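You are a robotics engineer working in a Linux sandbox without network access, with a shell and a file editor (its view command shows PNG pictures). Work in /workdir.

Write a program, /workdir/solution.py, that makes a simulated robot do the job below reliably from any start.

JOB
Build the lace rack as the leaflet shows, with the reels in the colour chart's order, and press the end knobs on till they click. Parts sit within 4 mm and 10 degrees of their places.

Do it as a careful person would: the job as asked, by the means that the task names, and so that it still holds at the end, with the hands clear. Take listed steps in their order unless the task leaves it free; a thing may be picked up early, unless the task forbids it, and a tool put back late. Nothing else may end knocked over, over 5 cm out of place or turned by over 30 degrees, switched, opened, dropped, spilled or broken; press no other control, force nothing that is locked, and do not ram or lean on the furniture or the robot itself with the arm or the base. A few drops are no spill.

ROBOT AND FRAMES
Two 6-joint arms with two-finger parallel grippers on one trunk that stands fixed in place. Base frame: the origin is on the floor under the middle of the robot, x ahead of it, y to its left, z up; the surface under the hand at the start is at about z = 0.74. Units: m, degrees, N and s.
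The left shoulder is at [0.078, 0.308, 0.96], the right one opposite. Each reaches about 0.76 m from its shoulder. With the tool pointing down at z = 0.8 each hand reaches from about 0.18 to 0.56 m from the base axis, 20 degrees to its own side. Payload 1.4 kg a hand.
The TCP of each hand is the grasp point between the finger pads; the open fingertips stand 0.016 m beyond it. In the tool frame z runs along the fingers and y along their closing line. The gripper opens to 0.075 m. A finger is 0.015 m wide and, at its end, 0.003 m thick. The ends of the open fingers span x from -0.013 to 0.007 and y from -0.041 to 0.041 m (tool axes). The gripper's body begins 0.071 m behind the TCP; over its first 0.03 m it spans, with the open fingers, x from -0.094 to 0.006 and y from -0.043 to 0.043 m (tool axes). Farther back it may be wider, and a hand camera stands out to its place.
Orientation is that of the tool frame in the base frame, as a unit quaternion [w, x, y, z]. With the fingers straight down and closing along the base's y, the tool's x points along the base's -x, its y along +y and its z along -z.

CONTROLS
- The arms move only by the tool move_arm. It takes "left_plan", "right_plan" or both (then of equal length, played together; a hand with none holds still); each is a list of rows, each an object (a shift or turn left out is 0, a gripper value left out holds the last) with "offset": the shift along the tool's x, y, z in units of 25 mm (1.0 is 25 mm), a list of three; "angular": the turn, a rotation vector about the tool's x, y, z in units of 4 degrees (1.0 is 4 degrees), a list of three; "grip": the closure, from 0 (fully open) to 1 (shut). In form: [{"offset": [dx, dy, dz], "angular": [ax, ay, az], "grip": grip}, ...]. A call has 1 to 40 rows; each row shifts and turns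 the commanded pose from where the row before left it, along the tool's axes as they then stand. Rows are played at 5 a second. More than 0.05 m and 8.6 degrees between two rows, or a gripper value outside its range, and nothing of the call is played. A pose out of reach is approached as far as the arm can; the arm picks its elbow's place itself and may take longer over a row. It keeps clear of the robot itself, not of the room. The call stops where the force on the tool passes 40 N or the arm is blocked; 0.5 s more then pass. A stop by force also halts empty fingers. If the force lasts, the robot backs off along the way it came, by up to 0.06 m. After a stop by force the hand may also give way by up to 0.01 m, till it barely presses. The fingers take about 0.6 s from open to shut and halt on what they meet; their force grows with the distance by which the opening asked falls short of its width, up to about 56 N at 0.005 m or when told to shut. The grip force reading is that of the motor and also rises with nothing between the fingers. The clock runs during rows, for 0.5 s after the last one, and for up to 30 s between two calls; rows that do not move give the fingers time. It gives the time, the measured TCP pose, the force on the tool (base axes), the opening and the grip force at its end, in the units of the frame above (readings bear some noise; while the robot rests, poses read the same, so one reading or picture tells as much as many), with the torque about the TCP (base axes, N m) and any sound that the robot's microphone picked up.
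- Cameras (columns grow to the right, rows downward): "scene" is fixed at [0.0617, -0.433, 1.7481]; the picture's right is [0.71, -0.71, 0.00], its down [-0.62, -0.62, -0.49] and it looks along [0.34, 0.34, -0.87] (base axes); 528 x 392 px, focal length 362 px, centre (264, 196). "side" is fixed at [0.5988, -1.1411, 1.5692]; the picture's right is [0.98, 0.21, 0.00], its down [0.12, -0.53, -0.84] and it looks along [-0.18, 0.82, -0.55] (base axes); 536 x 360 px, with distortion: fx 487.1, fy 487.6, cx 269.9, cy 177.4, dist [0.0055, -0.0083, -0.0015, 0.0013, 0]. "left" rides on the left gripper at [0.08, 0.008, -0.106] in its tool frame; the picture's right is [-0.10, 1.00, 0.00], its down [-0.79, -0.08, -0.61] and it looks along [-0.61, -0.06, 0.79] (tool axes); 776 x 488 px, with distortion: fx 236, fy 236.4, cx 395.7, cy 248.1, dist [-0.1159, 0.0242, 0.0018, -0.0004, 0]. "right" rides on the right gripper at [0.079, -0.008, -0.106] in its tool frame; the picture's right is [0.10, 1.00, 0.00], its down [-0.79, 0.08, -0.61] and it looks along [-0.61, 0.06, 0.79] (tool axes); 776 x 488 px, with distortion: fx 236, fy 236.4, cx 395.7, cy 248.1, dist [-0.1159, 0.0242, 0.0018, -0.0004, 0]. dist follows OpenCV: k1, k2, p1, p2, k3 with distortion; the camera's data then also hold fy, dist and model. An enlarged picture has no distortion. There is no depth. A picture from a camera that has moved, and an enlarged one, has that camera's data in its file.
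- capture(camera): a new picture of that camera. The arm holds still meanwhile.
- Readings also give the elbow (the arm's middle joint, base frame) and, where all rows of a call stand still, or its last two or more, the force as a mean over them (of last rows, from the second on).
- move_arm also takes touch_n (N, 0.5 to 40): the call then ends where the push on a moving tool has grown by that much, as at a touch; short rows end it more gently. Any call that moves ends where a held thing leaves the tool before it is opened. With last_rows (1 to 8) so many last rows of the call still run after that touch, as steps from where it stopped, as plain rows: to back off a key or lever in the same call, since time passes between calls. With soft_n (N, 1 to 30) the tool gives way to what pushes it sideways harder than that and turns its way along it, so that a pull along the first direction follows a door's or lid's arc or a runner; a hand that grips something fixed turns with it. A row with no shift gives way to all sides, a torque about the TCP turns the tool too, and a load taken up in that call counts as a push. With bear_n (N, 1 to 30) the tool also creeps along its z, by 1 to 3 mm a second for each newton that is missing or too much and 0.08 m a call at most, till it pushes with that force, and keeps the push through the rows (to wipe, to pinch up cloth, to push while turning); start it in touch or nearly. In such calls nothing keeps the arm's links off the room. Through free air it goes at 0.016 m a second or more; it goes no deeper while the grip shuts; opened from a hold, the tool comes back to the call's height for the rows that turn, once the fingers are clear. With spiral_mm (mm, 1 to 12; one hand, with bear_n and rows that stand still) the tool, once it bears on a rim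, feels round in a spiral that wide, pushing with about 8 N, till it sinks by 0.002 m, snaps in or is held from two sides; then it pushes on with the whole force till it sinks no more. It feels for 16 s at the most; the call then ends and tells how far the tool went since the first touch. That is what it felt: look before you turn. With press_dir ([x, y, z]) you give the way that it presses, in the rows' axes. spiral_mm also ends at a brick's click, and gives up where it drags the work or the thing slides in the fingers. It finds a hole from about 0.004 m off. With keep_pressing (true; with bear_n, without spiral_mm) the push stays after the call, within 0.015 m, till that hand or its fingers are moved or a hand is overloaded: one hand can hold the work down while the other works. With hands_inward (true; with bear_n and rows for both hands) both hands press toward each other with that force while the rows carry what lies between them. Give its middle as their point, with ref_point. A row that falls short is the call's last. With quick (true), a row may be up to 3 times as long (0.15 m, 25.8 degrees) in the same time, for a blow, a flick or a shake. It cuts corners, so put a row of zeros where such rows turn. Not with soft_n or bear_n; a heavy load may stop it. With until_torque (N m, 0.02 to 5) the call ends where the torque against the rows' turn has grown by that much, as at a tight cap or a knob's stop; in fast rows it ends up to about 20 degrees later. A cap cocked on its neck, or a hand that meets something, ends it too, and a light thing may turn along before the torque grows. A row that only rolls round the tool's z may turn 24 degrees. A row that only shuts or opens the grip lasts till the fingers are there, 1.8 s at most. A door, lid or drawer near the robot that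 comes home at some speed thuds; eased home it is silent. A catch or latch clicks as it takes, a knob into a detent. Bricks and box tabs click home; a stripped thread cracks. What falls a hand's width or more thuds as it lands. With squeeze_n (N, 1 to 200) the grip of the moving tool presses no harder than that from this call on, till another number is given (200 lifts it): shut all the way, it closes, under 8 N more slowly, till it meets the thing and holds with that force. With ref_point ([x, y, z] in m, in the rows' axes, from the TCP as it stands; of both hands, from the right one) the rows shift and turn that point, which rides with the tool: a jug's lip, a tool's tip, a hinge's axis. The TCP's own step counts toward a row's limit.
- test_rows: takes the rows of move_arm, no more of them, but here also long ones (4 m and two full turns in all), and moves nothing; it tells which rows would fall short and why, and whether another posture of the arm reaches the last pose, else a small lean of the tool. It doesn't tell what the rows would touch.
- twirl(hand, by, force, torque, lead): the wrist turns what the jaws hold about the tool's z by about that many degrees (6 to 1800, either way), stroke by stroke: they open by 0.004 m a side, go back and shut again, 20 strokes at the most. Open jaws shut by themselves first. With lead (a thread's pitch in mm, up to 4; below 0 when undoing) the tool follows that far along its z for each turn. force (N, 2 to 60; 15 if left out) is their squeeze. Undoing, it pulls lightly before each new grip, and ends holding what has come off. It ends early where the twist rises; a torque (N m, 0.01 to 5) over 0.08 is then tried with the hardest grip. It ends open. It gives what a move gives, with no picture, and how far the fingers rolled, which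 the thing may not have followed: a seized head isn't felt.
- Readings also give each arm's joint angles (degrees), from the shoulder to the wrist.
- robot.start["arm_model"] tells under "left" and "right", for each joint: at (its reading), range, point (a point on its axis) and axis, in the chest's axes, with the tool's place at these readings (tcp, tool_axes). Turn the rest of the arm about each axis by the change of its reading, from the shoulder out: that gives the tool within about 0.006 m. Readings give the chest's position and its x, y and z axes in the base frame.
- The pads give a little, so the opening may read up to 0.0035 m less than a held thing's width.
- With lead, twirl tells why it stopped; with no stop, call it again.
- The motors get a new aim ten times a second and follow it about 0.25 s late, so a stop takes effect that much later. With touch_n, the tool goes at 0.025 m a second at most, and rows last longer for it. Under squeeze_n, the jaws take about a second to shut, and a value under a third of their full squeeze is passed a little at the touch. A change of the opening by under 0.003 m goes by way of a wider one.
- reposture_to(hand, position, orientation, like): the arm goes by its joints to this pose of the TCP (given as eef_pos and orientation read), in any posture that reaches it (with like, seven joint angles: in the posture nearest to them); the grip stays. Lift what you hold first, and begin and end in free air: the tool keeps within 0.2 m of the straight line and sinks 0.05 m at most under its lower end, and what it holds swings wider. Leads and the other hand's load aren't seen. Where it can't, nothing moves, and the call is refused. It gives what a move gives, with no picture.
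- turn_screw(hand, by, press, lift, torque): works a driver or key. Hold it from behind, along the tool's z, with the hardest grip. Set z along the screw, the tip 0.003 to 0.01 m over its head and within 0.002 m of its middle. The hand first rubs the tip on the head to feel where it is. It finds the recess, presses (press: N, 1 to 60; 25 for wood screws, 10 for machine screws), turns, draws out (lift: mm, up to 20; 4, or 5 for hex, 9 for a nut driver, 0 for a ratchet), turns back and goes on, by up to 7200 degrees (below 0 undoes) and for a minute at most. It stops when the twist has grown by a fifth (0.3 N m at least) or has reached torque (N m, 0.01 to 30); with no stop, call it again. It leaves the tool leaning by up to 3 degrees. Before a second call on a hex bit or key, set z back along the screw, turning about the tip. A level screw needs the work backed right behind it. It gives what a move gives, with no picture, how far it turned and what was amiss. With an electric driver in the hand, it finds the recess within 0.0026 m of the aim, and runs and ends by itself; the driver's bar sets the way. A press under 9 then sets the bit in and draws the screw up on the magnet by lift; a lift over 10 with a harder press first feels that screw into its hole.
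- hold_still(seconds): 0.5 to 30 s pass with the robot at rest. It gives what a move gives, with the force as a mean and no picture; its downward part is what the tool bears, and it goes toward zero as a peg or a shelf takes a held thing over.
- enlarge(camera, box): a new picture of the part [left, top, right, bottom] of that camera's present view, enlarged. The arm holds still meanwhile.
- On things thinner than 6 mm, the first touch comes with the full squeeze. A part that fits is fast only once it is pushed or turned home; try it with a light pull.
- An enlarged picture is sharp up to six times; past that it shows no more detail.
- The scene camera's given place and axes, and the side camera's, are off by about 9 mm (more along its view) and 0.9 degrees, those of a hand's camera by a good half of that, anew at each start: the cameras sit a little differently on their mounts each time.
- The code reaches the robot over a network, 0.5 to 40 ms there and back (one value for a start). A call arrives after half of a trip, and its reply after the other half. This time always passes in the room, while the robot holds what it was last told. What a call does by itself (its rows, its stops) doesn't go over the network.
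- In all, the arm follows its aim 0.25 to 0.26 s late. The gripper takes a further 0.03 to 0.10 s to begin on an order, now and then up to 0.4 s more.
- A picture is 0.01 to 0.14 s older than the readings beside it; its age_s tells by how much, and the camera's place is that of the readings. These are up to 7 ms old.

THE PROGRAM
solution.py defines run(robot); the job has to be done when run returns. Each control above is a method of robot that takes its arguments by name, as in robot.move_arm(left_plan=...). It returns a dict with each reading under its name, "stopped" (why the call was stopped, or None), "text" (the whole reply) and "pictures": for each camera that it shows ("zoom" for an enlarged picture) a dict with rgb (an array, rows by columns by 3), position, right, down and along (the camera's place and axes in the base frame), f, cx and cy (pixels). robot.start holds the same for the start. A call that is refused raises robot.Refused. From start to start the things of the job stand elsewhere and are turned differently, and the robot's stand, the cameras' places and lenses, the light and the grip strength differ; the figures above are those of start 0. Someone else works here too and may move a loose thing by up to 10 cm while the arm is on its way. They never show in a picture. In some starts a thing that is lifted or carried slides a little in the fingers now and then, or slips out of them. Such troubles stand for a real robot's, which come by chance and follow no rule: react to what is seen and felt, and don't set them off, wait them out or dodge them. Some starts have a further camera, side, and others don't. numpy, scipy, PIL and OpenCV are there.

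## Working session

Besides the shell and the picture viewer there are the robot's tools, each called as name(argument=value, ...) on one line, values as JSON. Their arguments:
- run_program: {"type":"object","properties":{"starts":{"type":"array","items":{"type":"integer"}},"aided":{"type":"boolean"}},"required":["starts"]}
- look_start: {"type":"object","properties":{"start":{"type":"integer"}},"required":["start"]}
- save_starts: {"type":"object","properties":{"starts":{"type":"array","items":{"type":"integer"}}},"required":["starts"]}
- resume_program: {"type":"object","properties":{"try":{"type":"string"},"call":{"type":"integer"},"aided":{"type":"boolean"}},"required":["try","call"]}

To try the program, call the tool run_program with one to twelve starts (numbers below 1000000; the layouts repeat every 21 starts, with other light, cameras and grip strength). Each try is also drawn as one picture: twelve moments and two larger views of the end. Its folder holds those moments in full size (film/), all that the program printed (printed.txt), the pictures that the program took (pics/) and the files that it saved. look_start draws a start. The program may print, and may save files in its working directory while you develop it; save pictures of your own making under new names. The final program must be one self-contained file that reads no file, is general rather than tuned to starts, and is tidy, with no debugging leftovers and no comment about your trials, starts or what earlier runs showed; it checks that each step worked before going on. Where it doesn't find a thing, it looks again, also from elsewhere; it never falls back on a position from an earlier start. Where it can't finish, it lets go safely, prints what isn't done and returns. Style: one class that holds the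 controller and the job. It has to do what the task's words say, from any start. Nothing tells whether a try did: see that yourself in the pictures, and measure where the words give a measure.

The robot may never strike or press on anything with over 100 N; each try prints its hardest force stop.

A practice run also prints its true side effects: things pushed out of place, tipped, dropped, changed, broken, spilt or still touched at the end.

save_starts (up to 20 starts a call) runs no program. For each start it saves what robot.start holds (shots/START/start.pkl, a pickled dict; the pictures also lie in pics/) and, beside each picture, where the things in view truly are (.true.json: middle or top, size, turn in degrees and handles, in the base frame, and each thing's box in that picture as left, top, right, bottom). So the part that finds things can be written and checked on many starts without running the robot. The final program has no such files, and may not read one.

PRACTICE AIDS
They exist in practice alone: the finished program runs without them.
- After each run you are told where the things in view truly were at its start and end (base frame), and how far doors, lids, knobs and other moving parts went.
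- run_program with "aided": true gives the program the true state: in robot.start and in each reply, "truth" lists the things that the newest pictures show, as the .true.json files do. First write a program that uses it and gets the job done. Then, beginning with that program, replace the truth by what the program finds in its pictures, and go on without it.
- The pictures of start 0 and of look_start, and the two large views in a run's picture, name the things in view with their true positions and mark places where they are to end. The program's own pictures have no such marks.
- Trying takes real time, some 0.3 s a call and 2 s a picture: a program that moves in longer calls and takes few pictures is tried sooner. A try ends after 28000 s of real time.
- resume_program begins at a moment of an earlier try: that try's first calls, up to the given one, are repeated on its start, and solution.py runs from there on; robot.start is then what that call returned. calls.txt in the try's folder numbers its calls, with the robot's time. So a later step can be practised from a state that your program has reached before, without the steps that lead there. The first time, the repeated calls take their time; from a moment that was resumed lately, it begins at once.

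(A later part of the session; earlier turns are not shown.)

```bash
cd /workdir; cat dev/src/30_motion.py dev/src/40_find.py
```

```text
    # ------------------------------------------------------------ moving

    def send(self, **plans):
        """Plays rows for one hand or both, and returns the reply."""
        count = max(len(rows) for rows in plans.values())
        for first in range(0, count, 40):
            reply = self.robot.move_arm(**{hand + '_plan': (rows + [{}] * count)[first:min(first + 40, count)]
                                           for hand, rows in plans.items()})
            self.heard += ' '.join(line for line in reply['text'].splitlines() if 'heard' in line)
            short = 'out of reach' in reply['text']
            for hand in SIDE if reply['stopped'] else plans:
                arm, tool = self.arms[hand], self.read_tool(reply, hand)
                self.take_joints(hand, inverse(hand, tool))
                arm.width = min(reply[hand + '_grip_width'], OPEN)
                if (reply['stopped'] or short) and hand in plans:
                    self.note('RESYNC', hand, arm.joints / DEG, (inverse(hand, arm.command) - arm.joints) / DEG)
                    off = np.abs(inverse(hand, arm.command) - arm.joints).max()
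                    arm.command, arm.sense, arm.push = tool, np.zeros(6), np.zeros(6)
                    if not reply['stopped']:
                        self.restart(hand, reply)
                        if off > 4 * DEG and count > 1:
                            raise Trouble('the %s hand falls short of its aim' % hand)
                if arm.held and arm.width < 2 * MM:
                    raise Trouble('the %s has slipped from the fingers' % arm.held)
            if reply['stopped']:
                raise Trouble('the arm stopped: %s' % reply['stopped'])
        return reply

    def restart(self, hand, reply):
        """Makes the pose that was read the commanded one, after the robot has not followed its rows."""
        try:
            reply = self.robot.reposture_to(hand=hand, position=reply[hand + '_eef_pos'],
                                            orientation=reply[hand + '_orientation'], like=reply[hand + '_joint angles'])
            self.note('  restarted', (inverse(hand, self.read_tool(reply, hand)) - self.arms[hand].joints) / DEG)
        except self.robot.Refused as refusal:
            print('the command of the %s hand is not set anew: %s' % (hand, refusal))

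    def rows_along(self, hand, path, push):
        """The rows that lead the joints along a path, allowing for their friction and the load.

        The tool's push on what it touches changes evenly to the given force, which a torque may follow.
        """
        arm = self.arms[hand]
        anchor, rows, push = arm.joints, [], np.r_[push, np.zeros(6)][:6]
        weight = SHAPES[arm.held].weight if arm.held else 0
        middle = apply(self.where(arm.held, hand), SHAPES[arm.held].middle) if arm.held else np.zeros(3)
        for i, joints in enumerate(path):
            moving = np.abs(joints - anchor) > 0.08 * DEG
            arm.sense, anchor = np.where(moving, np.sign(joints - anchor), arm.sense), np.where(moving, joints, anchor)
            tool, motion = forward(hand, joints)
            force, torque = (arm.push + (push - arm.push) * (i + 1) / len(path)).reshape(2, 3) @ tool[:3, :3]
            load = weight * tool[2, :3]
            lead = arm.lead.mean(0) + arm.sense * (arm.lead[1] - arm.lead[0]) / 2
            aim = joints + lead + motion.T @ np.r_[force + load, torque + np.cross(middle, load)] / STIFFNESS
            rows += self.rows_to(hand, forward(hand, np.clip(aim, LOWEST - 3 * DEG, HIGHEST + 3 * DEG))[0])
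        arm.push = push
        return rows

    def play(self, hand, path, push=None):
        """Follows a path of the joints. With no push given it lies in free air, where the friction is learnt."""
        arm = self.arms[hand]
        stirred = np.abs(np.array(path) - arm.joints).max(0) > 0.08 * DEG
        reply = self.send(**{hand: self.rows_along(hand, path, 0 if push is None else push)})
        if push is None:
            miss = np.clip(path[-1] - arm.joints, -1.5 * DEG, 1.5 * DEG) * stirred
            arm.lead += miss * np.where(arm.sense == [[-1], [1]], 0.7, 0.35)
            half = np.clip((arm.lead[1] - arm.lead[0]) / 2, 0.5 * LAG, 1.4 * LAG)
            arm.lead = np.clip(arm.lead.mean(0), -3 * DEG, 3 * DEG) + np.array([-half, half])
        return reply

    def rows_to(self, hand, goal):
        arm = self.arms[hand]
        step = gap(arm.command, goal)
        count = int(max(norm(step[:3]) / 0.048, norm(step[3:]) / (8.3 * DEG))) + 1
        arm.command = goal
        return [{'offset': [float(v) for v in step[:3] @ pose(turn=step[3:] * i / count)[:3, :3] / count / 0.025],
                 'angular': [float(v) for v in step[3:] / count / (4 * DEG)]} for i in range(count)]

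    def line(self, hand, goal, pace=15 * MM, push=None):
        """Moves the tool straight to a pose, by about pace a row."""
        start = self.where(hand)
        step = gap(start, goal)
        count = int(max(norm(step[:3]), 0.2 * norm(step[3:])) / pace) + 2
        path = [self.joints_for(hand, start @ nudge(step * part)) for part in eased(count)]
        return self.play(hand, np.clip(path, LOWEST - 2 * DEG, HIGHEST + 2 * DEG), push)

    def settle(self, hand, goal, point=(0, 0, 0), within=1.5 * MM):
        """Corrects until a point that rides with the tool is where the goal pose puts it."""
        point = np.asarray(point, float)
        for _ in range(4):
            if norm(apply(self.where(hand), point) - apply(goal, point)) < within:
                break
            self.play(hand, [self.joints_for(hand, goal)])

    def grip(self, hand, width):
        """Opens the fingers to a width, or shuts them with 0, and returns the width that they have then."""
        self.arms[hand].shut = not width
        self.send(**{hand: [{'grip': float(1 - min(width / OPEN, 1))}]})
        return self.arms[hand].width

    def skin(self, hand, width=None):
        """Points on the hand and on what it holds, in the tool's axes."""
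        arm = self.arms[hand]
        points = finger_shape(arm.width if width is None else width).skin
        return np.vstack([points, apply(self.where(arm.held, hand), SHAPES[arm.held].skin)]) if arm.held else points

    def travel(self, hand, goal, pace=28 * MM):
        """Goes by the joints to a pose or to joint angles, arching over whatever stands in the way."""
        arm = self.arms[hand]
        start, end = arm.joints, np.clip(goal if goal.ndim == 1 else self.joints_for(hand, goal), LOWEST, HIGHEST)
        points, solids = self.skin(hand), np.vstack([self.obstacles([arm.held]), self.hand_solids(OTHER[hand])])

        def free(joints):
            return room(hand, self.tool_at(hand, joints), points, solids)

        def way(parts, lift):
            rise = np.minimum(1, 5 * np.minimum(parts, 1 - parts))
            across = np.clip((parts - 0.08) / 0.84, 0, 1) if lift else parts
            path = start + across[:, None] * (end - start)
            path[:, 1] -= lift * DEG * np.sin(rise * np.pi / 2)
            return path

        parts = np.linspace(0, 1, 21)
        wanted = np.minimum(25 * MM, np.minimum(free(start) + 0.1 * parts, free(end) + 0.1 * (1 - parts)) - 2 * MM)
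        best = -np.inf, 0
        for lift in (0, 6, 12, 18, 25, 32):
            best = max(best, (min(free(joints) - need for joints, need in zip(way(parts, lift), wanted)), -lift))
            if best[0] >= 0:
                break
        tools = [forward(hand, joints)[0] for joints in way(parts, -best[1])]
        steps = np.array([gap(a, b) for a, b in zip(tools, tools[1:])])
        length = np.r_[0, np.cumsum(np.maximum(norm(steps[:, :3], axis=1), 0.28 * norm(steps[:, 3:], axis=1)) + 1e-6)]
        count = int(length[-1] / pace) + 3
        self.play(hand, way(np.interp(eased(count) * length[-1], length, parts), -best[1]))
        if np.abs(end - arm.joints).max() > 3 * DEG:
            self.note('ASTRAY', hand, (end - arm.joints) / DEG)
            arm.command, arm.lead = forward(hand, arm.joints)[0], np.array([-LAG, LAG])
            self.play(hand, [end])

    def park(self, hand):
        rest = np.array([25 * SIDE[hand], -8, 100, 76, 0, 25 * SIDE[hand]]) * DEG
        if np.abs(self.arms[hand].joints - rest).max() > 5 * DEG:
            self.travel(hand, rest)


    # ------------------------------------------------------------ finding

    def sweep(self, hand, aside=0):
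        """Pictures of the hand's side of the table. The first time, the fingers show how the camera sits."""
        arm, side, views, fingers = self.arms[hand], SIDE[hand], [], []
        self.grip(hand, OPEN)
        window = self.window(hand, apply(self.where(hand), finger_shape(OPEN).edges[:, :3]), 25)
        for x, y, yaw, tilt in ((0.29, 0.4, 5, 10), (0.43, 0.34, 65, 5), (0.3, 0.06, -10, 10), (0.41, 0.17, -65, 5)):
            self.travel(hand, downward((x, (y + 0.1 * aside) * side, 1.01), (yaw - 25 * aside) * side, tilt))
            views.append(self.picture(hand))
            if arm.table is None:
                fingers.append(self.picture(hand, window))
        if arm.table is None:
            fingers[-1].rgb = np.max([view.rgb for view in fingers], 0)
            self.measure(fingers[-1], hand)
            points = lattice(np.arange(250, 560, 10), np.arange(-500, 600, 10), [TABLE / MM])
            seen = np.vstack([self.tints_at(view, points) for view in views])
            arm.table = np.median(seen[seen[:, 2] > np.percentile(seen[:, 2], 60)], 0)
        self.park(hand)
        return views

    def watch(self, hand, point, yaw, tilt, away):
        """Points a hand's camera at a point from this far away, leaning more if the arm is too short."""
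        camera = self.arms[hand].mount[:3, 3] + away * spin(Y, -18)[:3, 2]
        tools = [downward(point, yaw, tilt + more) @ pose(-camera) for more in (0, 6, 12, 18)]
        points, solids = self.skin(hand), np.vstack([self.obstacles([self.arms[hand].held]), self.hand_solids(OTHER[hand])])
        self.travel(hand, max(tools, key=lambda tool: min(self.ease(hand, tool, points, solids - [0, 0, 0, 10 * MM]), 1)))

    def look_round(self, place):
        """Pictures of a place on the table from three sides."""
        hand, views = 'left' if place[1] > 0 else 'right', []
        self.grip(hand, OPEN)
        for turn in (-50, 0, 50):
            yaw = np.arctan2(place[1] - 0.3 * SIDE[hand], place[0] - 0.06) / DEG + turn
            self.watch(hand, (place[0], place[1], TABLE), yaw, 5, 0.36)
            views.append(self.picture(hand))
        self.park(hand)
        return views

    def camera_of(self, view):
        return self.tool_at(view.hand, view.joints) @ self.where((view.hand, 'camera'), view.hand)

    def tints_at(self, view, points):
        pixels = np.rint(project(view, apply(inv(self.camera_of(view)), points))).astype(int)
        return tints(view.rgb[pixels[:, 1], pixels[:, 0]][pixels[:, 0] > 0])

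    @contextmanager
    def back_at(self, view):
        """Takes the estimate of an arm back to the moment of a picture."""
        arm = self.arms[view.hand]
        joints, width, arm.width = arm.joints, arm.width, view.width
        self.take_joints(view.hand, view.joints)
        yield
        self.take_joints(view.hand, joints)
        arm.width = width

    def prepare(self, view, blanked):
        """Gives a picture its colours, and blanks the fingers and these parts."""
        view.camera, view.tints = self.camera_of(view), tints(view.rgb) - self.arms[view.hand].table
        fingers = finger_shape(view.width).skin
        fingers = fingers[fingers[:, 0] < 10 * MM]
        bodies = [apply(self.where(view.hand, (view.hand, 'camera')), half) for half in
                  (fingers[fingers[:, 1] > 0], fingers[fingers[:, 1] < 0], fingers[fingers[:, 2] < -0.05])]
        bodies += [apply(inv(view.camera) @ self.where(name), SHAPES[name].edges[:, :3]) for name in blanked]
        free = np.ones(view.rgb.shape[:2], np.uint8)
        for body in bodies:
            pixels = project(view, body)
            if (pixels[:, 0] > 0).sum() > 2:
                cv2.fillConvexPoly(free, cv2.convexHull(pixels[pixels[:, 0] > 0].astype(np.int32)), 0)
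        view.free = free > 0

    def try_spot(self, name, frame, first, views, keep=False):
        """How well a part's edges fit two pictures near this pose. Only with keep are the fits taken."""
        saved = self.state.copy(), self.cover.copy(), dict(self.parent), dict(self.local), set(self.known)
        level, supports = pose(frame[:3, 3]), []
        self.put(name, None, frame, spread((7, 7, 3 if name in REELS + RODS else 0.5), (0.2, 0.2, 5)), level)
        for view in sorted(views, key=lambda view: (view is not first, norm(view.camera[:3, 3] - frame[:3, 3]))):
            with self.back_at(view):
                fit = self.match(view, name)
                if view is first:
                    self.loosen(name, spread((40, 40, 0), (0, 0, 8)), level)
                if fit and fit.count > len(SHAPES[name].edges) / 8:
                    supports.append(fit.support)
                    if fit.support > 0.45:
                        self.accept(fit)
            if len(supports) == 2:
                break
        fitted = self.where(name)
        if not keep:
            self.state, self.cover, self.parent, self.local, self.known = saved
        return np.mean((supports + [0.45, 0.45])[:2]), fitted

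    def find(self, names, views, ways=1):
        """Searches pictures for parts of one kind, in so many ways of lying. Tells whether all were found."""
        name, missing, seen, ranked = names[0], list(names), [], []
        self.known -= set(names)
        beneath = {'base', *CRADLES} if name in REELS + RODS else set()
        for view in views:
            self.prepare(view, self.known - beneath)
            for rest in rests(name)[:ways]:
                seen += [(score, on_table(spot) @ rest, view)
                         for score, spot in likely_spots(name, rest, view, 2 + 2 * len(names), self.rng) if score > 0.2]
        for score, frame, view in sorted(seen, key=lambda each: -each[0])[:12 * len(names)]:
            support, fitted = self.try_spot(name, frame, view, views)
            ranked.append((score + 2 * support, fitted, frame, view))
        for merit, fitted, frame, view in sorted(ranked, key=lambda each: -each[0]):
            self.note('  candidate', name, merit, spot_of(fitted) * [1000, 1000, 1 / DEG])
            points = apply(fitted, SHAPES[name].skin) + 4 * MM * Z
            taken = np.percentile(distance(points, self.solids(beneath)), 20) < 3 * MM
            if missing and merit > (1.85 if name in KNOBS else 1.55) and not taken:
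                self.try_spot(missing.pop(0), frame, view, views, True)
        return not missing

    def colour_of(self, frame, views):
        """The colour of the lace on a reel at this pose."""
        seen = []
        for view in views:
            eye = apply(inv(frame), self.camera_of(view)[:3, 3])
            lace = hoops((-2.5, 0, 2.5), 27.6, 36)
            points = apply(frame, lace[(unit(eye - lace) * lace * (Y + Z)).sum(1) > 0.4 * 27.6 * MM])
            points = points[points[:, 2] > frame[2, 3] + 10 * MM]
            fingers = moved(finger_shape(view.width).solids, self.tool_at(view.hand, view.joints)) - [0, 0, 0, 4 * MM]
            points = points[~hidden(points, self.camera_of(view)[:3, 3], fingers)]
            seen.append(self.tints_at(view, points) - self.arms[view.hand].table)
        seen = np.vstack(seen)
        return np.median(seen, 0) if len(seen) else np.zeros(3)

    def check_colour(self, view, reel):
        """Makes sure that the reel in a close picture has the colour that is wanted."""
        unlike = norm((self.colour_of(self.where(reel), [view]) - [TINTS[each] for each in REELS]) * [1, 1, 0.4], axis=1)
        if unlike[REELS.index(reel)] > unlike.min() + 0.1:
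            self.note('WRONG COLOUR', unlike * 100)
            self.lose(reel)

    def fill_trays(self, views):
        """Tells the reels in their tray apart, and notes the rods in theirs."""
        frames = [self.where('reel tray') @ pose(cradle) for cradle in CRADLES['reel tray']]
        near = sorted(views, key=lambda view: norm(self.camera_of(view)[:3, 3] - self.where('reel tray')[:3, 3]))
        colours = np.array([self.colour_of(frame, near[:2]) for frame in frames])
        unlike = norm((colours[:, None] - [TINTS[reel] for reel in REELS]) * [1, 1, 0.4], axis=2)
        for slot, reel in zip(*linear_sum_assignment(unlike)):
            self.put(REELS[reel], 'reel tray', pose(CRADLES['reel tray'][slot]), spread((2, 1, 1), (0.1, 1, 2)))
            self.note('  reel', REELS[reel], unlike[slot, reel], np.sort(unlike[slot])[:2] * 100)
        for rod, cradle in zip(RODS, CRADLES['rod tray']):
            self.put(rod, 'rod tray', pose(cradle), spread((2, 1.5, 1), (0.1, 0.5, 1.5)))

    def find_edge(self, views):
        """The x at which the table begins in front of the robot."""
        xs, shares = np.arange(160, 340, 5), []
        for x in xs:
            line = lattice([x], np.arange(-300, 400, 10), [TABLE / MM])
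            seen = np.vstack([self.tints_at(view, line) - self.arms[view.hand].table for view in views])
            shares.append(np.mean((norm(seen[:, :2], axis=1) < 0.05) & (np.abs(seen[:, 2]) < 0.35)))
        return xs[np.argmax(np.array(shares) >= 0.85 * max(shares))] * MM

    def survey(self):
        """Finds the large parts and the trays, and those knobs that can be seen."""
        for hand in SIDE:
            self.park(hand)
        views = {hand: self.sweep(hand) for hand in SIDE}
        if not self.find(['base'], views['left'][2:]):
            self.search('base')
        for view in views['right'][::-1] + views['left'][:2]:
            with self.back_at(view):
                self.measure(view, 'base', 0.6)
        self.edge = self.find_edge(views['left'] + views['right'])
        self.note('edge', self.edge)
        for name, hand in (('upright', 'left'), ('reel tray', 'right'), ('rod tray', 'left')):
            if not self.find([name], views[hand]):
                views[hand] = self.search(name)
        self.fill_trays(views['left'] + views['right'])
        self.find(KNOBS, views['left'] + views['right'][2:])

    def search(self, name):
        """Seeks a part round its last place, then over the whole table. Returns the pictures that show it."""
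        self.clear_hands()
        if name in self.parent:
            views = self.look_round(self.where(name)[:3, 3])
            tray = self.parent[name]
            if tray in CRADLES and self.follow_tray(tray, views):
                self.known.add(name)
                return views
            if self.find([name], views, 2):
                return views
        for aside in (0, 1):
            for hand in sorted(SIDE, reverse='reel' in name or name in REELS):
                views = self.sweep(hand, aside)
                if self.find([name], views, 2):
                    return views
        raise Trouble('the %s is nowhere to be seen' % name)

    def follow_tray(self, tray, views):
        """Finds a tray again, and tells whether it has been moved with what lies in it."""
        before, known = self.where(tray), set(self.known)
        self.known -= {name for name in known if self.parent[name] == tray}
        found = self.find([tray], views)
        self.known = known
        if found and tray == 'reel tray' and self.where(tray)[:3, 0] @ before[:3, 0] < 0:
            self.put(tray, None, self.where(tray) @ spin(Z, 180), spread((4, 4, 0.5), (0.2, 0.2, 2)))
        return found and norm(gap(before, self.where(tray)) * [1, 1, 1, 0, 0, 0.1]) > 12 * MM

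    def check_ends(self, view, rod):
        """Makes sure, from a close picture, that a rod's head is at the end where it is thought to be."""
        view.camera, frame = self.camera_of(view), self.where(rod)
        (one, _), (other, fitted) = (self.try_spot(rod, frame @ spin(Z, turn), view, [view]) for turn in (0, 180))
        self.note('  ends', one, other)
        if other > one:
            self.put(rod, None, fitted, spread(3, (0.1, 1, 2)))
            raise Trouble('the %s lies the other way round' % rod)
```

```bash
cd /workdir; sed -n 1,300p dev/src/50_job.py
```

```text
    # ------------------------------------------------------------ taking and letting go

    def note(self, *words):
        pass

    def ease(self, hand, tool, points, solids):
        """How comfortable a tool pose is: below 0 it is out of reach or hits something."""
        reach = leeway(self.joints_for(hand, tool)) / 15
        free = room(hand, tool, points, solids) / (8 * MM) if reach > 0 else reach
        return min(reach, free, 1) * (1.2 + 0.15 * min(abs(reach), 2) - 0.4 * tool[2, 2])

    def best_turn(self, hand, name, frames, hold, width, touching=()):
        """The turn of a part in itself with which a hold is easiest at all these poses, and its ease."""
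        points, solids = finger_shape(width).skin, self.obstacles([name, *touching])
        eases = [min(self.ease(hand, frame @ turn @ hold, points, solids) for frame in frames) for turn in turns(name)]
        return turns(name)[int(np.argmax(eases))], max(eases)

    def best_hold(self, hand, name, options, frame=None):
        """The ease, tool pose and width of the first hold that is easy on a part, or else of the easiest."""
        frame, found = self.where(name) if frame is None else frame, []
        for hold, width in options:
            turn, ease = self.best_turn(hand, name, [frame, pose(65 * MM * Z) @ frame], hold, min(width + 20, 75) * MM)
            found.append((ease, turn @ hold, width * MM))
            if ease > 0.9:
                break
        return max(found, key=lambda each: each[0])

    def take(self, hand, name, grasp, width):
        """Comes down on a part, looking twice, and shuts the fingers on it."""
        self.grip(hand, width + 20 * MM)
        self.travel(hand, pose(65 * MM * Z) @ self.where(name) @ grasp)
        view = self.close_up(hand, [name])
        if name in RODS:
            self.check_ends(view, name)
        if not self.measure(view, name):
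            self.lose(name)
        if name in REELS:
            self.check_colour(view, name)
        self.line(hand, pose(25 * MM * Z) @ self.where(name) @ grasp)
        if not self.look(hand, [name]):
            self.lose(name)
        self.line(hand, self.where(name) @ grasp, 8 * MM)
        self.settle(hand, self.where(name) @ grasp, within=2 * MM)
        self.note('at grasp', name, gap(self.where(name) @ grasp, self.where(hand)))
        if abs(self.grip(hand, 0) - width + MM) > 4.5 * MM:
            self.note('BAD WIDTH', self.arms[hand].width)
            self.lose(name)

    def pick(self, hand, name, options=None):
        """Takes a part and lifts it."""
        arm = self.arms[hand]
        if name not in self.known:
            self.search(name)
        ease, grasp, width = self.best_hold(hand, name, options or holds(name))
        self.note('PICK', name, hand, ease)
        if ease < -0.5:
            raise Trouble('the %s hand cannot get at the %s' % (hand, name))
        self.take(hand, name, grasp, width)
        arm.held, arm.origin = name, self.where(name)
        self.attach(name, hand, inv(grasp), np.array([1, 0, 1, 0, 1, 0]))
        self.loosen(name, spread((1, 0.5, 1), (1.5, 2.5, 1.5)), self.where(hand))
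        self.line(hand, pose(45 * MM * Z) @ self.where(hand), 10 * MM)
        self.check_hold(hand)

    def tool_for(self, hand, parent, local):
        """The tool pose that puts the held part at a pose in a parent's axes."""
        return self.where(parent) @ local @ self.where(hand, self.arms[hand].held)

    def turn_for(self, hand, parent, places, touching=()):
        """The turn of the held part in itself that is easiest for the arm at these places, and its ease."""
        arm = self.arms[hand]
        frames = [self.where(parent) @ place for place in places]
        return self.best_turn(hand, arm.held, frames, self.where(hand, arm.held), arm.width, touching)

    def let_go(self, hand, parent, doubt, more=20 * MM):
        """Opens the fingers by so much, and leaves the held part to a parent."""
        arm = self.arms[hand]
        name, arm.held, arm.way_out = arm.held, None, None
        self.attach(name, parent)
        self.loosen(name, doubt)
        self.grip(hand, arm.width + more)

    def withdraw(self, hand, far=45 * MM):
        """Draws an empty hand back along its fingers."""
        if hand == 'left':
            self.steadied = None
        if self.arms[hand].shut:
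            self.grip(hand, self.arms[hand].width + 20 * MM)
        self.line(hand, self.where(hand) @ pose(-far * Z))

    def set_down(self, hand, frame):
        """Puts what a hand holds down at this pose."""
        name = self.arms[hand].held
        above = pose(45 * MM * Z) @ frame
        turn = self.turn_for(hand, None, [frame, above])[0]
        self.travel(hand, self.tool_for(hand, None, above @ turn))
        self.look(hand, ['base', name])
        self.lead_to(hand, None, pose(-2 * MM * Z) @ frame @ turn, push=0)
        self.let_go(hand, None, spread(1, 1))
        self.put(name, None, frame, spread((3, 3, 0.5), (0.2, 0.2, 2)), pose(frame[:3, 3]))
        self.line(hand, pose(50 * MM * Z) @ self.where(hand))
        if not self.look(hand, [name]):
            self.lose(name)

    def clear_hands(self):
        """Takes both hands out of the work, puts back what they hold, and parks them."""
        for hand in ('right', 'left'):
            arm = self.arms[hand]
            try:
                if arm.held and arm.width < 2 * MM:
                    self.known.discard(arm.held)
                    self.let_go(hand, None, spread(0, 0))
                if arm.held:
                    if arm.way_out is not None:
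                        self.line(hand, arm.way_out, 8 * MM, 0)
                    self.set_down(hand, arm.origin)
                elif self.where(hand)[2, 3] < TABLE + 0.19:
                    self.withdraw(hand)
            except Trouble as trouble:
                print('while clearing the %s hand: %s' % (hand, trouble))
            if not arm.held:
                self.park(hand)

    def confirm(self, name, names):
        """Looks at a part on the rack, from other sides if need be. Where it does not show, it counts as lost."""
        for side in (None, (30, 15), (70, 25), (-5, 25)):
            if side:
                self.note('  UNSEEN', name)
                self.watch('right', self.where(name)[:3, 3], *side, 0.26)
            if name in self.look('right', names):
                return
        self.lose(name)

    def miss(self, name, parent, local, point=(0, 0, 0)):
        """How far a point of a part is from where the pose local would put it, in the parent's axes."""
        return apply(self.where(name, parent), np.array(point)) - apply(local, np.array(point))

    def lead_to(self, hand, parent, local, pace=8 * MM, push=None):
        """Moves the held part straight to a pose in a parent's axes."""
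        tool = self.tool_for(hand, parent, local)
        if leeway(self.joints_for(hand, tool)) < -4:
            raise Trouble('the %s hand cannot bring the %s to its place' % (hand, self.arms[hand].held))
        self.line(hand, tool, pace, push)

    def bring(self, hand, parent, local):
        """Carries the held part to a pose before its place, which is also its way out of there."""
        self.travel(hand, self.tool_for(hand, parent, local))
        self.arms[hand].way_out = self.where(hand)

    def line_up(self, hand, parent, local, point, across, within):
        """Corrects until the held part's leading point is in line."""
        for _ in range(4):
            self.lead_to(hand, parent, local)
            miss = self.miss(self.arms[hand].held, parent, local, point)
            self.note('  line up', miss / MM)
            if norm(miss * across) < within:
                break

    # ------------------------------------------------------------ making room

    def move_knob(self, name, wish, way=None):
        """Stands a knob near a wished place: clear of the base's way, or else where it can be taken for pressing."""
        hand = max(SIDE, key=lambda hand: self.best_hold(hand, name, holds(name))[0])
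        self.park(OTHER[hand])
        self.pick(hand, name)
        places = lattice(np.arange(max(self.edge / MM + 25, 260), 540, 15), np.arange(-300, 560, 15), [TABLE / MM])
        places = places[distance(places + 3 * MM * Z, self.solids([name])) > 30 * MM]
        if way is not None:
            places = places[[room_round_base(way, place[None]).min() > 40 * MM for place in places]]
        best = 0, None
        for place in places[np.argsort(norm(places[:, :2] - wish, axis=1))[:60]]:
            frame = pose(place) @ rests(name)[0]
            ease = self.turn_for(hand, None, [frame, pose(45 * MM * Z) @ frame])[1]
            if way is None and ease > best[0]:
                ease = min(ease, self.best_hold('right', name, PRESSING_HOLDS, frame)[0])
            best = max(best, (ease, frame), key=lambda each: each[0])
            if ease > 0.9:
                break
        if best[1] is None:
            raise Trouble('there is no room for the %s' % name)
        self.note('knob to', best[1][:2, 3] / MM, best[0])
        self.set_down(hand, best[1])
        self.park(hand)

    def drag_base(self, way):
        """Slides the base along a way as far as one grip on its wall allows, bearing a part of its weight."""
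        def span(option):
            free = np.array([leeway(self.joints_for(option[0], on_table(spot) @ option[1])) for spot in way] + [0])
            count = int(np.argmax(free < 8))
            return count + free[:count].min(initial=20) / 21

        def left_to(spot):
            move = spot - spot_of(self.where('base'))
            return np.r_[move[:2], ((move[2] + np.pi) % (2 * np.pi) - np.pi) * radius]

        hand, hold, width = max(((hand, *hold) for hold in holds('base') for hand in SIDE), key=span)
        count, radius, drag = int(span((hand, hold))), 0.11, 6
        if count < 2:
            raise Trouble('the base is out of reach')
        self.note('DRAG', hand, count, len(way))
        self.park(OTHER[hand])
        self.take(hand, 'base', hold, width * MM)
        self.attach('base', hand, inv(hold), np.array([1, 0, 1, 0, 1, 0]))
        try:
            for spot in [*way[2:count - 1:2], way[count - 1], way[count - 1]]:
                move = left_to(spot)
                if norm(move) < 6 * MM:
                    continue
                force = drag * unit(move) * [1, 1, 0] + 13 * Z
                lever = apply(self.where('base'), -10 * MM * X) - self.where(hand)[:3, 3]
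                push = np.r_[force, np.cross(lever, force) + drag * unit(move)[2] * radius * Z]
                reply = self.line(hand, on_table(spot) @ self.where(hand, 'base'), 6 * MM, push)
                drag = np.clip(drag + 120 * left_to(spot) @ unit(move), 1, 15)
                self.note('  dragged', move / MM, left_to(spot) / MM, float(drag), gap(on_table(spot_of(self.where('base'))), self.where('base')), reply[hand + '_force'], self.arms[hand].width, self.arms[hand].joints / DEG)
                if self.arms[hand].width > (width + 4) * MM or self.where('base')[2, 3] > TABLE + 11 * MM:
                    break
            self.line(hand, on_table(spot_of(self.where('base'))) @ self.where(hand, 'base'), 3 * MM, 0)
            self.note('  eased', self.arms[hand].joints / DEG, (inverse(hand, self.arms[hand].command) - self.arms[hand].joints) / DEG)
        finally:
            self.put('base', None, on_table(spot_of(self.where('base'))), spread((8, 8, 0.5), (0.2, 0.2, 4)))
        self.withdraw(hand, 90 * MM)
        self.check_base(hand)

    def check_base(self, hand):
        self.watch(hand, self.where('base')[:3, 3], -30 * SIDE[hand], 15, 0.36)
        if not self.look(hand, ['base']):
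            self.lose('base')
        self.true('base')

    # ------------------------------------------------------------ the steps

    def place_base(self):
        """Brings the base to where both hands can work on it."""
        for _ in range(12):
            if 'base' not in self.known:
                self.search('base')
            way = plan_slide(spot_of(self.where('base')), self.outline(['upright', *CRADLES, *RODS, *REELS]),
                             self.outline(KNOBS), self.edge)
            self.note('WAY', len(way), way[0] * [1000, 1000, 1 / DEG], way[-1] * [1000, 1000, 1 / DEG])
            if len(way) == 1:
                return
            blocking = [knob for knob in KNOBS if room_round_base(way, self.outline([knob])).min() < 12 * MM]
            if blocking:
                self.move_knob(blocking[0], self.where(blocking[0])[:2, 3], way)
            else:
                self.drag_base(way)
        raise Trouble('the base does not get to its place')

    def seat_upright(self):
        """Sets the low end's corner into the slot, draws it against the slot's end and lowers the rest."""
        def at(along, height, lean):
            return pose((SLOT, along * MM, WALL + height * MM)) @ spin(X, lean)

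        home, both = pose((SLOT, 0, PLATE)), ['base', 'upright']
        self.place_base()
        self.park('right')
        self.pick('left', 'upright')
        self.watch('right', apply(self.where('base'), home[:3, 3] + 20 * MM * Z), 70, 45, 0.36)
        if not self.look('right', ['base']):
            self.lose('base')
        self.bring('left', 'base', at(5, 30, 3))
        for _ in range(4):
            self.check_hold('left')
            for height in (16, 9.5):
                for hand in ('right', 'left'):
                    self.look(hand, both)
                self.line_up('left', 'base', at(5, height, 3), -0.1125 * Y, X, 0.8 * MM if height < 10 else 4 * MM)
            for step in (at(5, -2, 3), at(-6, -2, 3), at(-6, -9, -0.5), at(-2, -24, 0)):
                self.lead_to('left', 'base', step, 5 * MM, 0)
            self.loosen('upright', spread(2, 3), self.where('left'))
            if self.look('right', both) == both and self.miss('upright', 'base', home)[2] < 5 * MM:
                break
            self.note('MISSED SLOT', gap(home, self.where('upright', 'base')))
            self.lead_to('left', 'base', at(5, 22, 3))
        else:
            raise Trouble('the upright does not go into the slot')
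        self.lead_to('left', 'base', home, push=-15 * Z)
        self.line('left', self.where('left'), push=0)
        self.let_go('left', 'base', spread(1, 1))
        self.put('upright', 'base', home, spread(0.4, 0.3))
        self.line('left', pose(80 * MM * Z) @ self.where('left'))
        self.confirm('upright', both)
        self.true('upright')

    def rock_upright(self):
        """Notes that the upright may lean otherwise in its slot than before."""
        self.loosen('upright', spread((0.3, 0.2, 0.1), (0.1, 1, 0.1)))

    def hang_rod(self, level, depth, sag=0):
        """Notes that a rod lies this deep in its hole, where it has some play."""
        hole = pose(HOLES[level])
        self.put(RODS[level], 'upright', hole @ spin(Y, sag) @ pose((depth - BOARD_HALF - ROD_HALF) * X),
                 spread((2.5, 0.3, 0.4), (0.1, 1.5, 1.5)), self.where('upright') @ hole)

    def take_head(self, rod, tilt):
        """Grips the head of a rod in the upright from behind, with the fingers clear of the board."""
        corner = 6 * np.cos(tilt * DEG) + 16 * np.sin(tilt * DEG)
        hold = downward(np.array([-51.5 - corner, 0, 4]) * MM, 180, -tilt)
        self.grip('left', 40 * MM)
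```

```bash
cd /workdir; sed -n 300,560p dev/src/50_job.py; cat dev/dbg.py dev/build.py dev/ed.py
```

```text
        self.grip('left', 40 * MM)
        grasp = self.best_turn('left', rod, [self.where(rod)], hold, 40 * MM, ['upright'])[0] @ hold
        near = self.where(rod) @ pose((-12 * MM, 0, 12 * MM)) @ grasp
        if norm(gap(self.where('left'), near)[:3]) > 0.1 or abs(self.where('left', rod)[1, 3]) > 20 * MM:
            self.travel('left', self.where(rod) @ pose((-35 * MM, 0, 35 * MM)) @ grasp)
        self.line('left', near)
        self.rock_upright()
        if rod not in self.look('left', ['upright', rod]):
            self.note('UNSEEN HEAD', rod)
            self.loosen(rod, 15 * MM * np.eye(6)[0])
            if rod not in self.look('left', ['base', 'upright', rod]):
                raise Trouble('the head of the %s does not show' % rod)
        self.line('left', self.where(rod) @ grasp, 8 * MM)
        self.settle('left', self.where(rod) @ grasp)
        self.note('head', gap(self.where(rod) @ grasp, self.where('left')))
        if abs(self.grip('left', 0) - 19 * MM) > 4 * MM:
            self.note('BAD WIDTH', self.arms['left'].width)
            raise Trouble('the fingers missed the head of the %s' % rod)

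    def steady(self, rod):
        """Has the left hand hold a rod by its head, so that it is not pushed out."""
        if self.steadied != rod:
            if self.steadied:
                self.withdraw('left')
            self.take_head(rod, 55)
            self.steadied = rod

    def start_rod(self, level):
        """Takes a rod by its shaft and starts it in its hole."""
        def at(depth):
            return pose(HOLES[level] + (depth * MM - BOARD_HALF - ROD_HALF) * X) @ turn

        rod, turn = RODS[level], np.eye(4)
        self.pick('left', rod)
        turn = self.turn_for('left', 'upright', [at(-40), at(38)])[0]
        self.watch('right', apply(self.where('upright'), HOLES[level] - 0.04 * X), 50, 30, 0.36)
        self.bring('left', 'upright', at(-60))
        for attempt in range(6):
            self.check_hold('left')
            self.look('left', ['upright', 'base'])
            self.note('tip', self.miss(rod, 'upright', at(0), ROD_HALF * X) / MM)
            self.look('right', ['upright', 'base'])
            self.look('right', [rod])
            self.note('tip', self.miss(rod, 'upright', at(0), ROD_HALF * X) / MM)
            self.lead_to('left', 'upright', at(-12))
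            self.look('left', ['upright', 'base'])
            # The hand's own camera cannot tell how high the tip is, so after a slide the other one looks again.
            if not self.check_hold('left') or attempt % 2:
                self.note('tip', self.miss(rod, 'upright', at(0), ROD_HALF * X) / MM)
                self.line_up('left', 'upright', at(-4), ROD_HALF * X, Y + Z, 1.2 * MM)
                self.lead_to('left', 'upright', at(20), 4 * MM, 0)
                self.note('by joints', self.miss(rod, 'upright', at(0), ROD_HALF * X) / MM)
                self.loosen(rod, spread(1, 1), self.where('left'))
                self.allow_shift('upright')
                self.look('left', ['upright', 'base', rod])
                self.note('seen', self.miss(rod, 'upright', at(0), ROD_HALF * X) / MM, gap(pose((SLOT, 0, PLATE)), self.where('upright', 'base')))
                if self.miss(rod, 'upright', at(0), ROD_HALF * X)[0] > 9 * MM:
                    break
                self.note('MISSED HOLE')
                self.allow_shift(rod)
                self.put('upright', 'base', pose((SLOT, 0, PLATE)), spread(0.4, (0.3, 1, 0.3)))
            self.lead_to('left', 'upright', at(-60))
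        else:
            raise Trouble('the %s does not go into its hole' % rod)
        self.lead_to('left', 'upright', at(38), 6 * MM, 0)
        depth = self.miss(rod, 'upright', at(0))[0]
        self.let_go('left', 'upright', spread(1, 1), 34 * MM)
        self.hang_rod(level, depth, -3)

    def push_home(self, level, ways):
        """Pushes a rod, held by its head, through these depths in mm and home, lets go and looks."""
        def at(depth):
            return pose(HOLES[level] + (depth * MM - BOARD_HALF - ROD_HALF) * X)

        rod = RODS[level]
        hold = self.where('left', rod)
        try:
            for depth, push in [(depth, 0) for depth in ways] + [(115, 1), (114, 2.5), (114, 0)]:
                reply = self.line('left', self.where('upright') @ at(depth) @ hold, 8 * MM, push * self.where('upright')[:3, 0])
                self.note('pushed', depth, gap(at(depth) @ hold, self.where('left', 'upright')), reply['left_force'])
        finally:
            self.hang_rod(level, min((self.where('left', 'upright') @ inv(hold))[0, 3] - at(0)[0, 3], 114 * MM))
        self.withdraw('left')
        self.rock_upright()
        if rod not in self.look('left', ['upright', rod]) or self.miss(rod, 'upright', at(114))[0] < -2.5 * MM:
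            raise Trouble('the %s is not home' % rod)
        self.note('home', gap(at(114), self.where(rod, 'upright')))
        self.true(rod)

    def fit_rod(self, level):
        """Starts a rod in its hole, takes it again by its head and pushes it home."""
        rod = RODS[level]
        if self.parent[rod] != 'upright' or rod not in self.known:
            self.start_rod(level)
        self.take_head(rod, 35)
        self.push_home(level, [(self.where(rod, 'upright')[0, 3] + BOARD_HALF + ROD_HALF) / MM + 2, 110])

    def thread_reel(self, level, count):
        """Threads a reel on a rod, as far as the fingers allow; they push the reel before it home."""
        def at(depth):
            return pose((ROD_HALF + REEL_HALF - depth * MM) * X) @ turn

        rod, name, turn, depth = RODS[level], CHART[level][count], np.eye(4), 85 - 18 * count - 8
        self.pick('right', name)
        turn, ease = self.turn_for('right', rod, [at(-25), at(depth)], ['upright', rod, *CHART[level]])
        self.note('ease', ease)
        self.bring('right', rod, at(-25))
        self.steady(rod)
        for _ in range(4):
            self.check_hold('right')
            self.rock_upright()
            self.loosen(rod, spread((1, 0, 0), (0, 1, 0.7)), self.where('upright') @ pose(HOLES[level]))
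            self.look('right', ['upright', rod])
            self.note('bore', self.miss(name, rod, at(0)) / MM)
            self.lead_to('right', rod, at(-12))
            for hand in SIDE:
                self.look(hand, [rod, name])
                self.note('bore', hand, self.miss(name, rod, at(0)) / MM)
            self.line_up('right', rod, at(-4), (0, 0, 0), Y + Z, 1.2 * MM)
            self.lead_to('right', rod, at(22), 5 * MM, 0)
            self.note('by joints', self.miss(name, rod, at(0)) / MM)
            if self.miss(name, rod, at(0))[0] < -15 * MM:
                break
            self.note('MISSED ROD')
            self.lead_to('right', rod, at(-25))
        else:
            raise Trouble('the %s reel does not go on its rod' % name)
        self.lead_to('right', rod, at(depth), 8 * MM, 0)
        self.note('by joints', self.miss(name, rod, at(depth)) / MM)
        self.let_go('right', rod, spread(2, 3), 7.5 * MM)
        self.withdraw('right', 35 * MM)
        for i, reel in enumerate(CHART[level][:count + 1]):
            along = 85 - 18 * i - 8 * (i == count)
            self.put(reel, rod, pose((ROD_HALF + REEL_HALF - along * MM, 0, -1.2 * MM)), spread((3, 0.7, 0.7), 3))
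        self.rock_upright()
        self.confirm(name, ['upright', *CHART[level][count::-1], rod])
        self.note('  on rod', np.array([self.where(reel, 'upright')[0, 3] for reel in CHART[level][:count + 1]]) / MM, self.where(rod, 'upright')[0, 3] / MM)

    def press_knob(self, level):
        """Starts a knob on a rod and presses it on till it snaps, against the other hand on the rod's head."""
        def at(depth, up=0):
            return pose((ROD_HALF + KNOB_HALF - depth * MM, 0, up * MM)) @ spin(Z, 180) @ turn

        def squeeze(force, rows):
            self.send(**{hand: self.rows_along(hand, [joints[hand]] * rows, force * SIDE[hand] * along) for hand in SIDE})

        rod, name, last, turn = RODS[level], KNOBS[level], CHART[level][-1], np.eye(4)
        if self.steadied:
            self.withdraw('left')
        self.park('left')
        if name not in self.known:
            self.search(name)
        if self.best_hold('right', name, PRESSING_HOLDS)[0] < 0.6:
            self.move_knob(name, apply(self.where('base'), np.array([0.135, -0.08, 0]))[:2])
        self.pick('right', name, PRESSING_HOLDS)
        turn, ease = self.turn_for('right', rod, [at(-45, 26), at(-30), at(13)], [rod, last])
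        self.note('ease', ease)
        self.bring('right', rod, at(-45, 26))
        self.steady(rod)
        self.arms['right'].way_out = self.tool_for('right', rod, at(-35))
        for _ in range(3):
            self.lead_to('right', rod, at(-20, 26))
            self.check_hold('right')
            self.rock_upright()
            self.loosen(rod, spread((1, 0, 0), (0, 1, 0.7)), self.where('upright') @ pose(HOLES[level]))
            self.look('left', ['upright', rod, name, last])
            self.look('right', ['upright', 'base', last, rod])
            self.look('right', [last, rod, name], apply(self.where(rod), hoops([65], 38)))
            self.note('knob', self.miss(name, rod, at(0)) / MM, gap(at(-20, 26), self.where(name, rod)))
            self.lead_to('right', rod, at(-10))
            self.look('right', ['upright', name, last])
            self.note('knob', self.miss(name, rod, at(0)) / MM)
            self.line_up('right', rod, at(-4), KNOB_HALF * X, Y + Z, 1 * MM)
            self.heard = ''
            self.lead_to('right', rod, at(13), 4 * MM, 0)
            self.note('by joints', self.miss(name, rod, at(0)) / MM)
            joints = {'left': self.arms['left'].joints, 'right': self.joints_for('right', self.tool_for('right', rod, at(13)))}
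            along = self.where(rod)[:3, 0]
            for force in (3, 6, 9, 13, 17):
                if 'snap' not in self.heard and 'click' not in self.heard:
                    squeeze(force, 4)
                    self.note('press', force, self.miss(name, rod, at(0)) / MM, self.where('left', rod)[:3, 3] / MM)
            squeeze(0, 8)
            if 'snap' in self.heard or 'click' in self.heard:
                break
            self.note('NO SNAP')
            self.lead_to('right', rod, at(-20), 5 * MM, 0)
        else:
            raise Trouble('the %s does not snap on' % name)
        self.let_go('right', rod, spread(2, 2))
        self.put(name, rod, at(10), spread((2, 0.5, 0.5), 1))
        self.withdraw('right', 40 * MM)

    def finish_rod(self, level):
        """Pushes a rod home again, since its knob has pressed it back, and looks at the knob."""
        self.steady(RODS[level])
        self.push_home(level, [])
        self.watch('right', apply(self.where(RODS[level]), ROD_HALF * X), 30, 15, 0.2)
        self.confirm(KNOBS[level], ['upright', KNOBS[level], CHART[level][-1]])
        self.note('knob at', self.where(KNOBS[level], 'upright')[:3, 3] / MM, self.where(KNOBS[level], RODS[level])[:3, 3] / MM)

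    def straighten(self):
        """Rocks the upright back with a fingertip on its top, so that its foot slides to the slot's front wall.

        With its foot there it stands straight under the weight of the reels.
        """
        def on_top(lean):
            return self.where('base') @ pose((SLOT, 0, PLATE + 10 * MM)) @ spin(Y, lean) @ pose(-10 * MM * Z) @ touch

        self.park('right')
        self.grip('left', 0)
        touches = [downward((4 * MM, 75 * MM, 168 * MM), yaw, tilt) @ pose((-3 * MM, 0, -16 * MM))
                   for yaw in (0, 30, 60, 90) for tilt in (10, 25, 40)]
        touch = max(touches, key=lambda each: self.ease('left', self.where('upright') @ each, self.skin('left'),
                                                        self.obstacles(['upright', *CHART[2]])))
        for attempt in range(4):
            self.watch('left', apply(self.where('upright'), 60 * MM * Z), -30, 20, 0.36)
            self.rock_upright()
            if len(self.look('left', ['base', 'upright'])) < 2:
                raise Trouble('the rack does not show')
            lean = gap(pose((SLOT, 0, PLATE)), self.where('upright', 'base'))[4] / DEG
            self.note('lean', lean)
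            self.true('upright')
            if lean < 1.2 or attempt == 3:
                return
            self.travel('left', pose(30 * MM * Z) @ on_top(lean))
            self.look('left', ['upright'])
            back = -self.where('base')[:3, 0]
            for to, push in ((lean, 0 * Z), (lean, -7 * Z), (-3, (3 + attempt) * back - 7 * Z), (-0.8, -7 * Z), (-0.8, 0 * Z)):
                reply = self.line('left', on_top(to), 3 * MM, push)
                self.note('  rocked', to, (self.where('left', 'base') - inv(self.where('base')) @ on_top(to))[:3, 3] / MM, reply['left_force'])
            self.line('left', pose(40 * MM * Z) @ self.where('left'))
            self.put('upright', 'base', pose((SLOT, 0, PLATE)), spread(0.5, (0.2, 1, 0.3)))

    def build(self):
        """Does the leaflet's steps in their order, and tries each again where it fails."""
        steps = [('finding the parts', self.survey), ('the upright', self.seat_upright)]
        steps += [('the ' + rod, self.fit_rod, level) for level, rod in enumerate(RODS)]
        steps += [('the %s reel' % reel, self.thread_reel, *divmod(i, 4)) for i, reel in enumerate(REELS)]
        for level, knob in enumerate(KNOBS):
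            steps += [('the ' + knob, self.press_knob, level), ('checking the ' + knob, self.finish_rod, level)]
        steps += [('setting the upright straight', self.straighten)]
        failures = 0
        while steps and failures < 6:
            title, step, *arguments = steps[0]
            self.note('STEP', title)
            try:
                step(*arguments)
                steps, failures = steps[1:], 0
            except Trouble as trouble:
                print('%s: %s' % (title, trouble))
                self.note('TROUBLE', trouble)
                failures += 1
                self.clear_hands()
        self.clear_hands()
        print('Not done: ' + ', '.join(step[0] for step in steps) if steps else 'The lace rack is built.')


def run(robot):
    LaceRack(robot).build()
"""dev wrapper: logs every picture with the filter's state, prints to trace.txt"""
import pickle, copy, time, os, traceback
from job import *
np.set_printoptions(suppress=True, precision=1, linewidth=170)
def mmdeg(v): return np.r_[v[:3]/MM, v[3:]/DEG]
class Spy:
    def __init__(s, r): s.r=r; s.start=r.start; s.Refused=r.Refused; s.last=r.start; s.truth=r.start.get('truth'); s.t=0; s.n=0
    def __getattr__(s, k):
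        f=getattr(s.r,k)
        def g(**a):
            out=f(**a); s.n+=1; s.last=out; s.t=out.get('t',s.t)
            if out.get('truth'): s.truth=out['truth']
            if k not in('capture','enlarge'):
                ex=[l for l in out['text'].split('\n') if not l.startswith(('left_','right_','chest','t:','truth')) and 'joints allow' not in l]
                if ex: s.owner.say('  >>',ex)
            return out
        return g
class Dbg(LaceRack):
    def __init__(s, robot):
        spy=Spy(robot); spy.owner=s; s.log=open('trace.txt','a'); s.npic=0; os.makedirs('v',exist_ok=True); super().__init__(spy)
    def say(s,*a): print('%5.0f %3d'%(s.robot.t,s.robot.n),*a,file=s.log,flush=True)
    def snap(s): return copy.deepcopy({k:v for k,v in s.__dict__.items() if k not in('robot','log')})
    def picture(s,hand,*a,**k):
        v=super().picture(hand,*a,**k); s.npic+=1; v.n=s.npic; d=s.snap()
        for arm in d['arms'].values(): arm.lens.rgb=np.zeros((488,776,0),np.uint8); arm.lens.blurred={}
        pickle.dump((d,v,s.robot.truth),open('v/%03d.pkl'%s.npic,'wb')); return v
    def match(s,view,name):
        T=s.where(name,(view.hand,'camera')); f=super().match(view,name)
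        if f: s.say('   pic',getattr(view,'n',0),view.hand,'z%.1f'%(view.fx/236),name,'n',f.count,'sup %.2f sur %.1f'%(f.support,f.surprise),mmdeg(gap(T,f.pose)))
        else: s.say('   pic',getattr(view,'n',0),view.hand,name,'not in view')
        return f
    def true(s,name):
        key={'base':'base','upright':'upright'}.get(name,'rod' if name in RODS else 'reel' if name in REELS else 'knob')
        T=s.where(name); c=apply(T,np.array({'base':[0,0,.017],'upright':[0,0,.084]}.get(name,[0,0,0.])))
        ts=sorted([t for t in s.robot.truth or [] if key in t['name']],key=lambda t:norm(t['centre']-c))
        if ts: s.say('   truth',name,(np.array(ts[0]['centre'])/MM),'yaw',ts[0]['yaw'],'tilt',ts[0].get('tilt'),'| belief-truth',(c-ts[0]['centre'])/MM,'yaw %.1f'%heading(T))
        return ts[0] if ts else None
def restore(run,n,cls=LaceRack):
    import glob
    d,v,tr=pickle.load(open(glob.glob('/workdir/runs/%s/v/%03d.pkl'%(run,n))[0],'rb')); s=cls.__new__(cls); s.shifted=set(); s.edge=0.23; s.__dict__.update(d); return s,v,tr
def overlay(v,fits):
    im=v.rgb.copy()
    for f in fits:
        if f:
            for p,g in zip(f.pixels,f.supports): cv2.circle(im,(int(p[0]*8),int(p[1]*8)),9,(0,255,0) if g>0.3 else (255,0,0),-1,cv2.LINE_AA,3)
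    return im
def show(ims,cols=2,scale=1,name='m'):
    import mont; mont.mont(ims,'/workdir/pics/%s.png'%name,cols,scale)
import json, glob
def truth_of(start):
    th={}
    for f in glob.glob(f'/workdir/shots/{start%21}/**/*.true.json',recursive=True):
        d=json.load(open(f)); d=d if isinstance(d,list) else d.get('things',d)
        for t in d: th[(t['name'],tuple(np.round(t['centre'],2)))]=t
    g=lambda n:[t for (k,_),t in th.items() if n in k]; out={}
    for n in('base','upright'): t=g(n)[0]; out[n]=pose([*t['centre'][:2],TABLE])@spin(Z,t['yaw'])
    for n,t in zip(RODS,sorted(g('rod'),key=lambda t:t['centre'][0])): out[n]=pose(t['centre'])@spin(Z,(t['yaw']+90)%180-180)
    C=np.array([t['centre'] for t in g('reel')]); D=C[:,None]-C; m=(np.abs(norm(D,axis=2)-0.055)<0.004)&(D[...,1]>0); a=unit(D[m].mean(0)); u=np.cross(a,Z)
    A_,U=C@a,C@u; grid=[['black','yellow','teal','green'],['blue','brown','purple','pink'],['grey','red','white','orange']]
    i=np.round((U-U.min())/0.09); j=np.round((A_.max()-A_)/0.055); o=(C-i[:,None]*0.09*u+j[:,None]*0.055*a).mean(0)
    for i in range(3):
        for j in range(4): out[grid[i][j]]=pose(o+i*0.09*u-j*0.055*a)@spin(Z,np.arctan2(a[1],a[0])/DEG)
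    return out
class Off(Dbg):
    def say(s,*a):
        if s.verbose: print(*a)
    verbose=True
    def goto(s,run,n):
        d,v,_=restore(run,n)
        for h in SIDE: s.take_joints(h,d.arms[h].joints); s.arms[h].width=d.arms[h].width
        return v
def _note(s,*w): s.say(*[mmdeg(x) if isinstance(x,np.ndarray) and x.shape==(6,) else ('%.4f'%x if isinstance(x,float) else x) for x in w])
Dbg.note=_note
def _save(s,tag):
    d=s.snap(); pickle.dump((d,s.robot.n),open('ck_%s.pkl'%tag,'wb')); s.say('CHECKPOINT',tag,'call',s.robot.n); print('ck',tag,s.robot.n)
Dbg.save=_save
def load(robot,run,tag,cls=None):
    cls=cls or Dbg; s=cls.__new__(cls); d,n=pickle.load(open('/workdir/runs/%s/ck_%s.pkl'%(run,tag),'rb')); s.__dict__.update(d)
    s.robot=Spy(robot); s.robot.owner=s; s.robot.n=n; s.log=open('trace.txt','a'); os.makedirs('v',exist_ok=True); return s
def cheat_survey(s,start):
    T=truth_of(start)
    for h in SIDE: s.park(h)
    for n in T: s.put(n,None,T[n],spread((1,1,0.3),(0.1,0.1,0.5)) if n in('base','upright') else spread(1,(0.1,0.5,1.5)))
    for h,k in SIDE.items():
        zs=[]; ws=[]
        for p,yaw,t in(([0.30,0.06*k,1.0],-10*k,10),([0.33,0.18*k,1.0],45*k,20),([0.29,0.40*k,1.01],5*k,10)):
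            s.travel(h,downward(p,yaw,t)); v=s.picture(h)
            for n in('base','upright'): s.measure(v,n,0.6)
            zs.append(s.picture(h,apply(s.where(h),finger_shape(OPEN).edges[:,:3]),border=25))
        zs[-1].rgb=np.max([z.rgb for z in zs],0); s.measure(zs[-1],h)
        s.park(h)
import glob
open('/workdir/dev/job.py','w').write(''.join(open(f).read() for f in sorted(glob.glob('/workdir/dev/src/*.py'))))
import sys
def sub(f,a,b,n=1):
    p='/workdir/dev/src/'+{'g':'10_geom','b':'20_belief','m':'30_motion','f':'40_find','j':'50_job'}[f]+'.py'; t=open(p).read()
    assert t.count(a)==n,(f,t.count(a),a); open(p,'w').write(t.replace(a,b))
def between(f,a,z,b):
    p='/workdir/dev/src/'+{'g':'10_geom','b':'20_belief','m':'30_motion','f':'40_find','j':'50_job'}[f]+'.py'; t=open(p).read()
    assert t.count(a)==1,(f,t.count(a),a); i=t.index(a); k=t.index(z,i+1); open(p,'w').write(t[:i]+b+t[k:])
```

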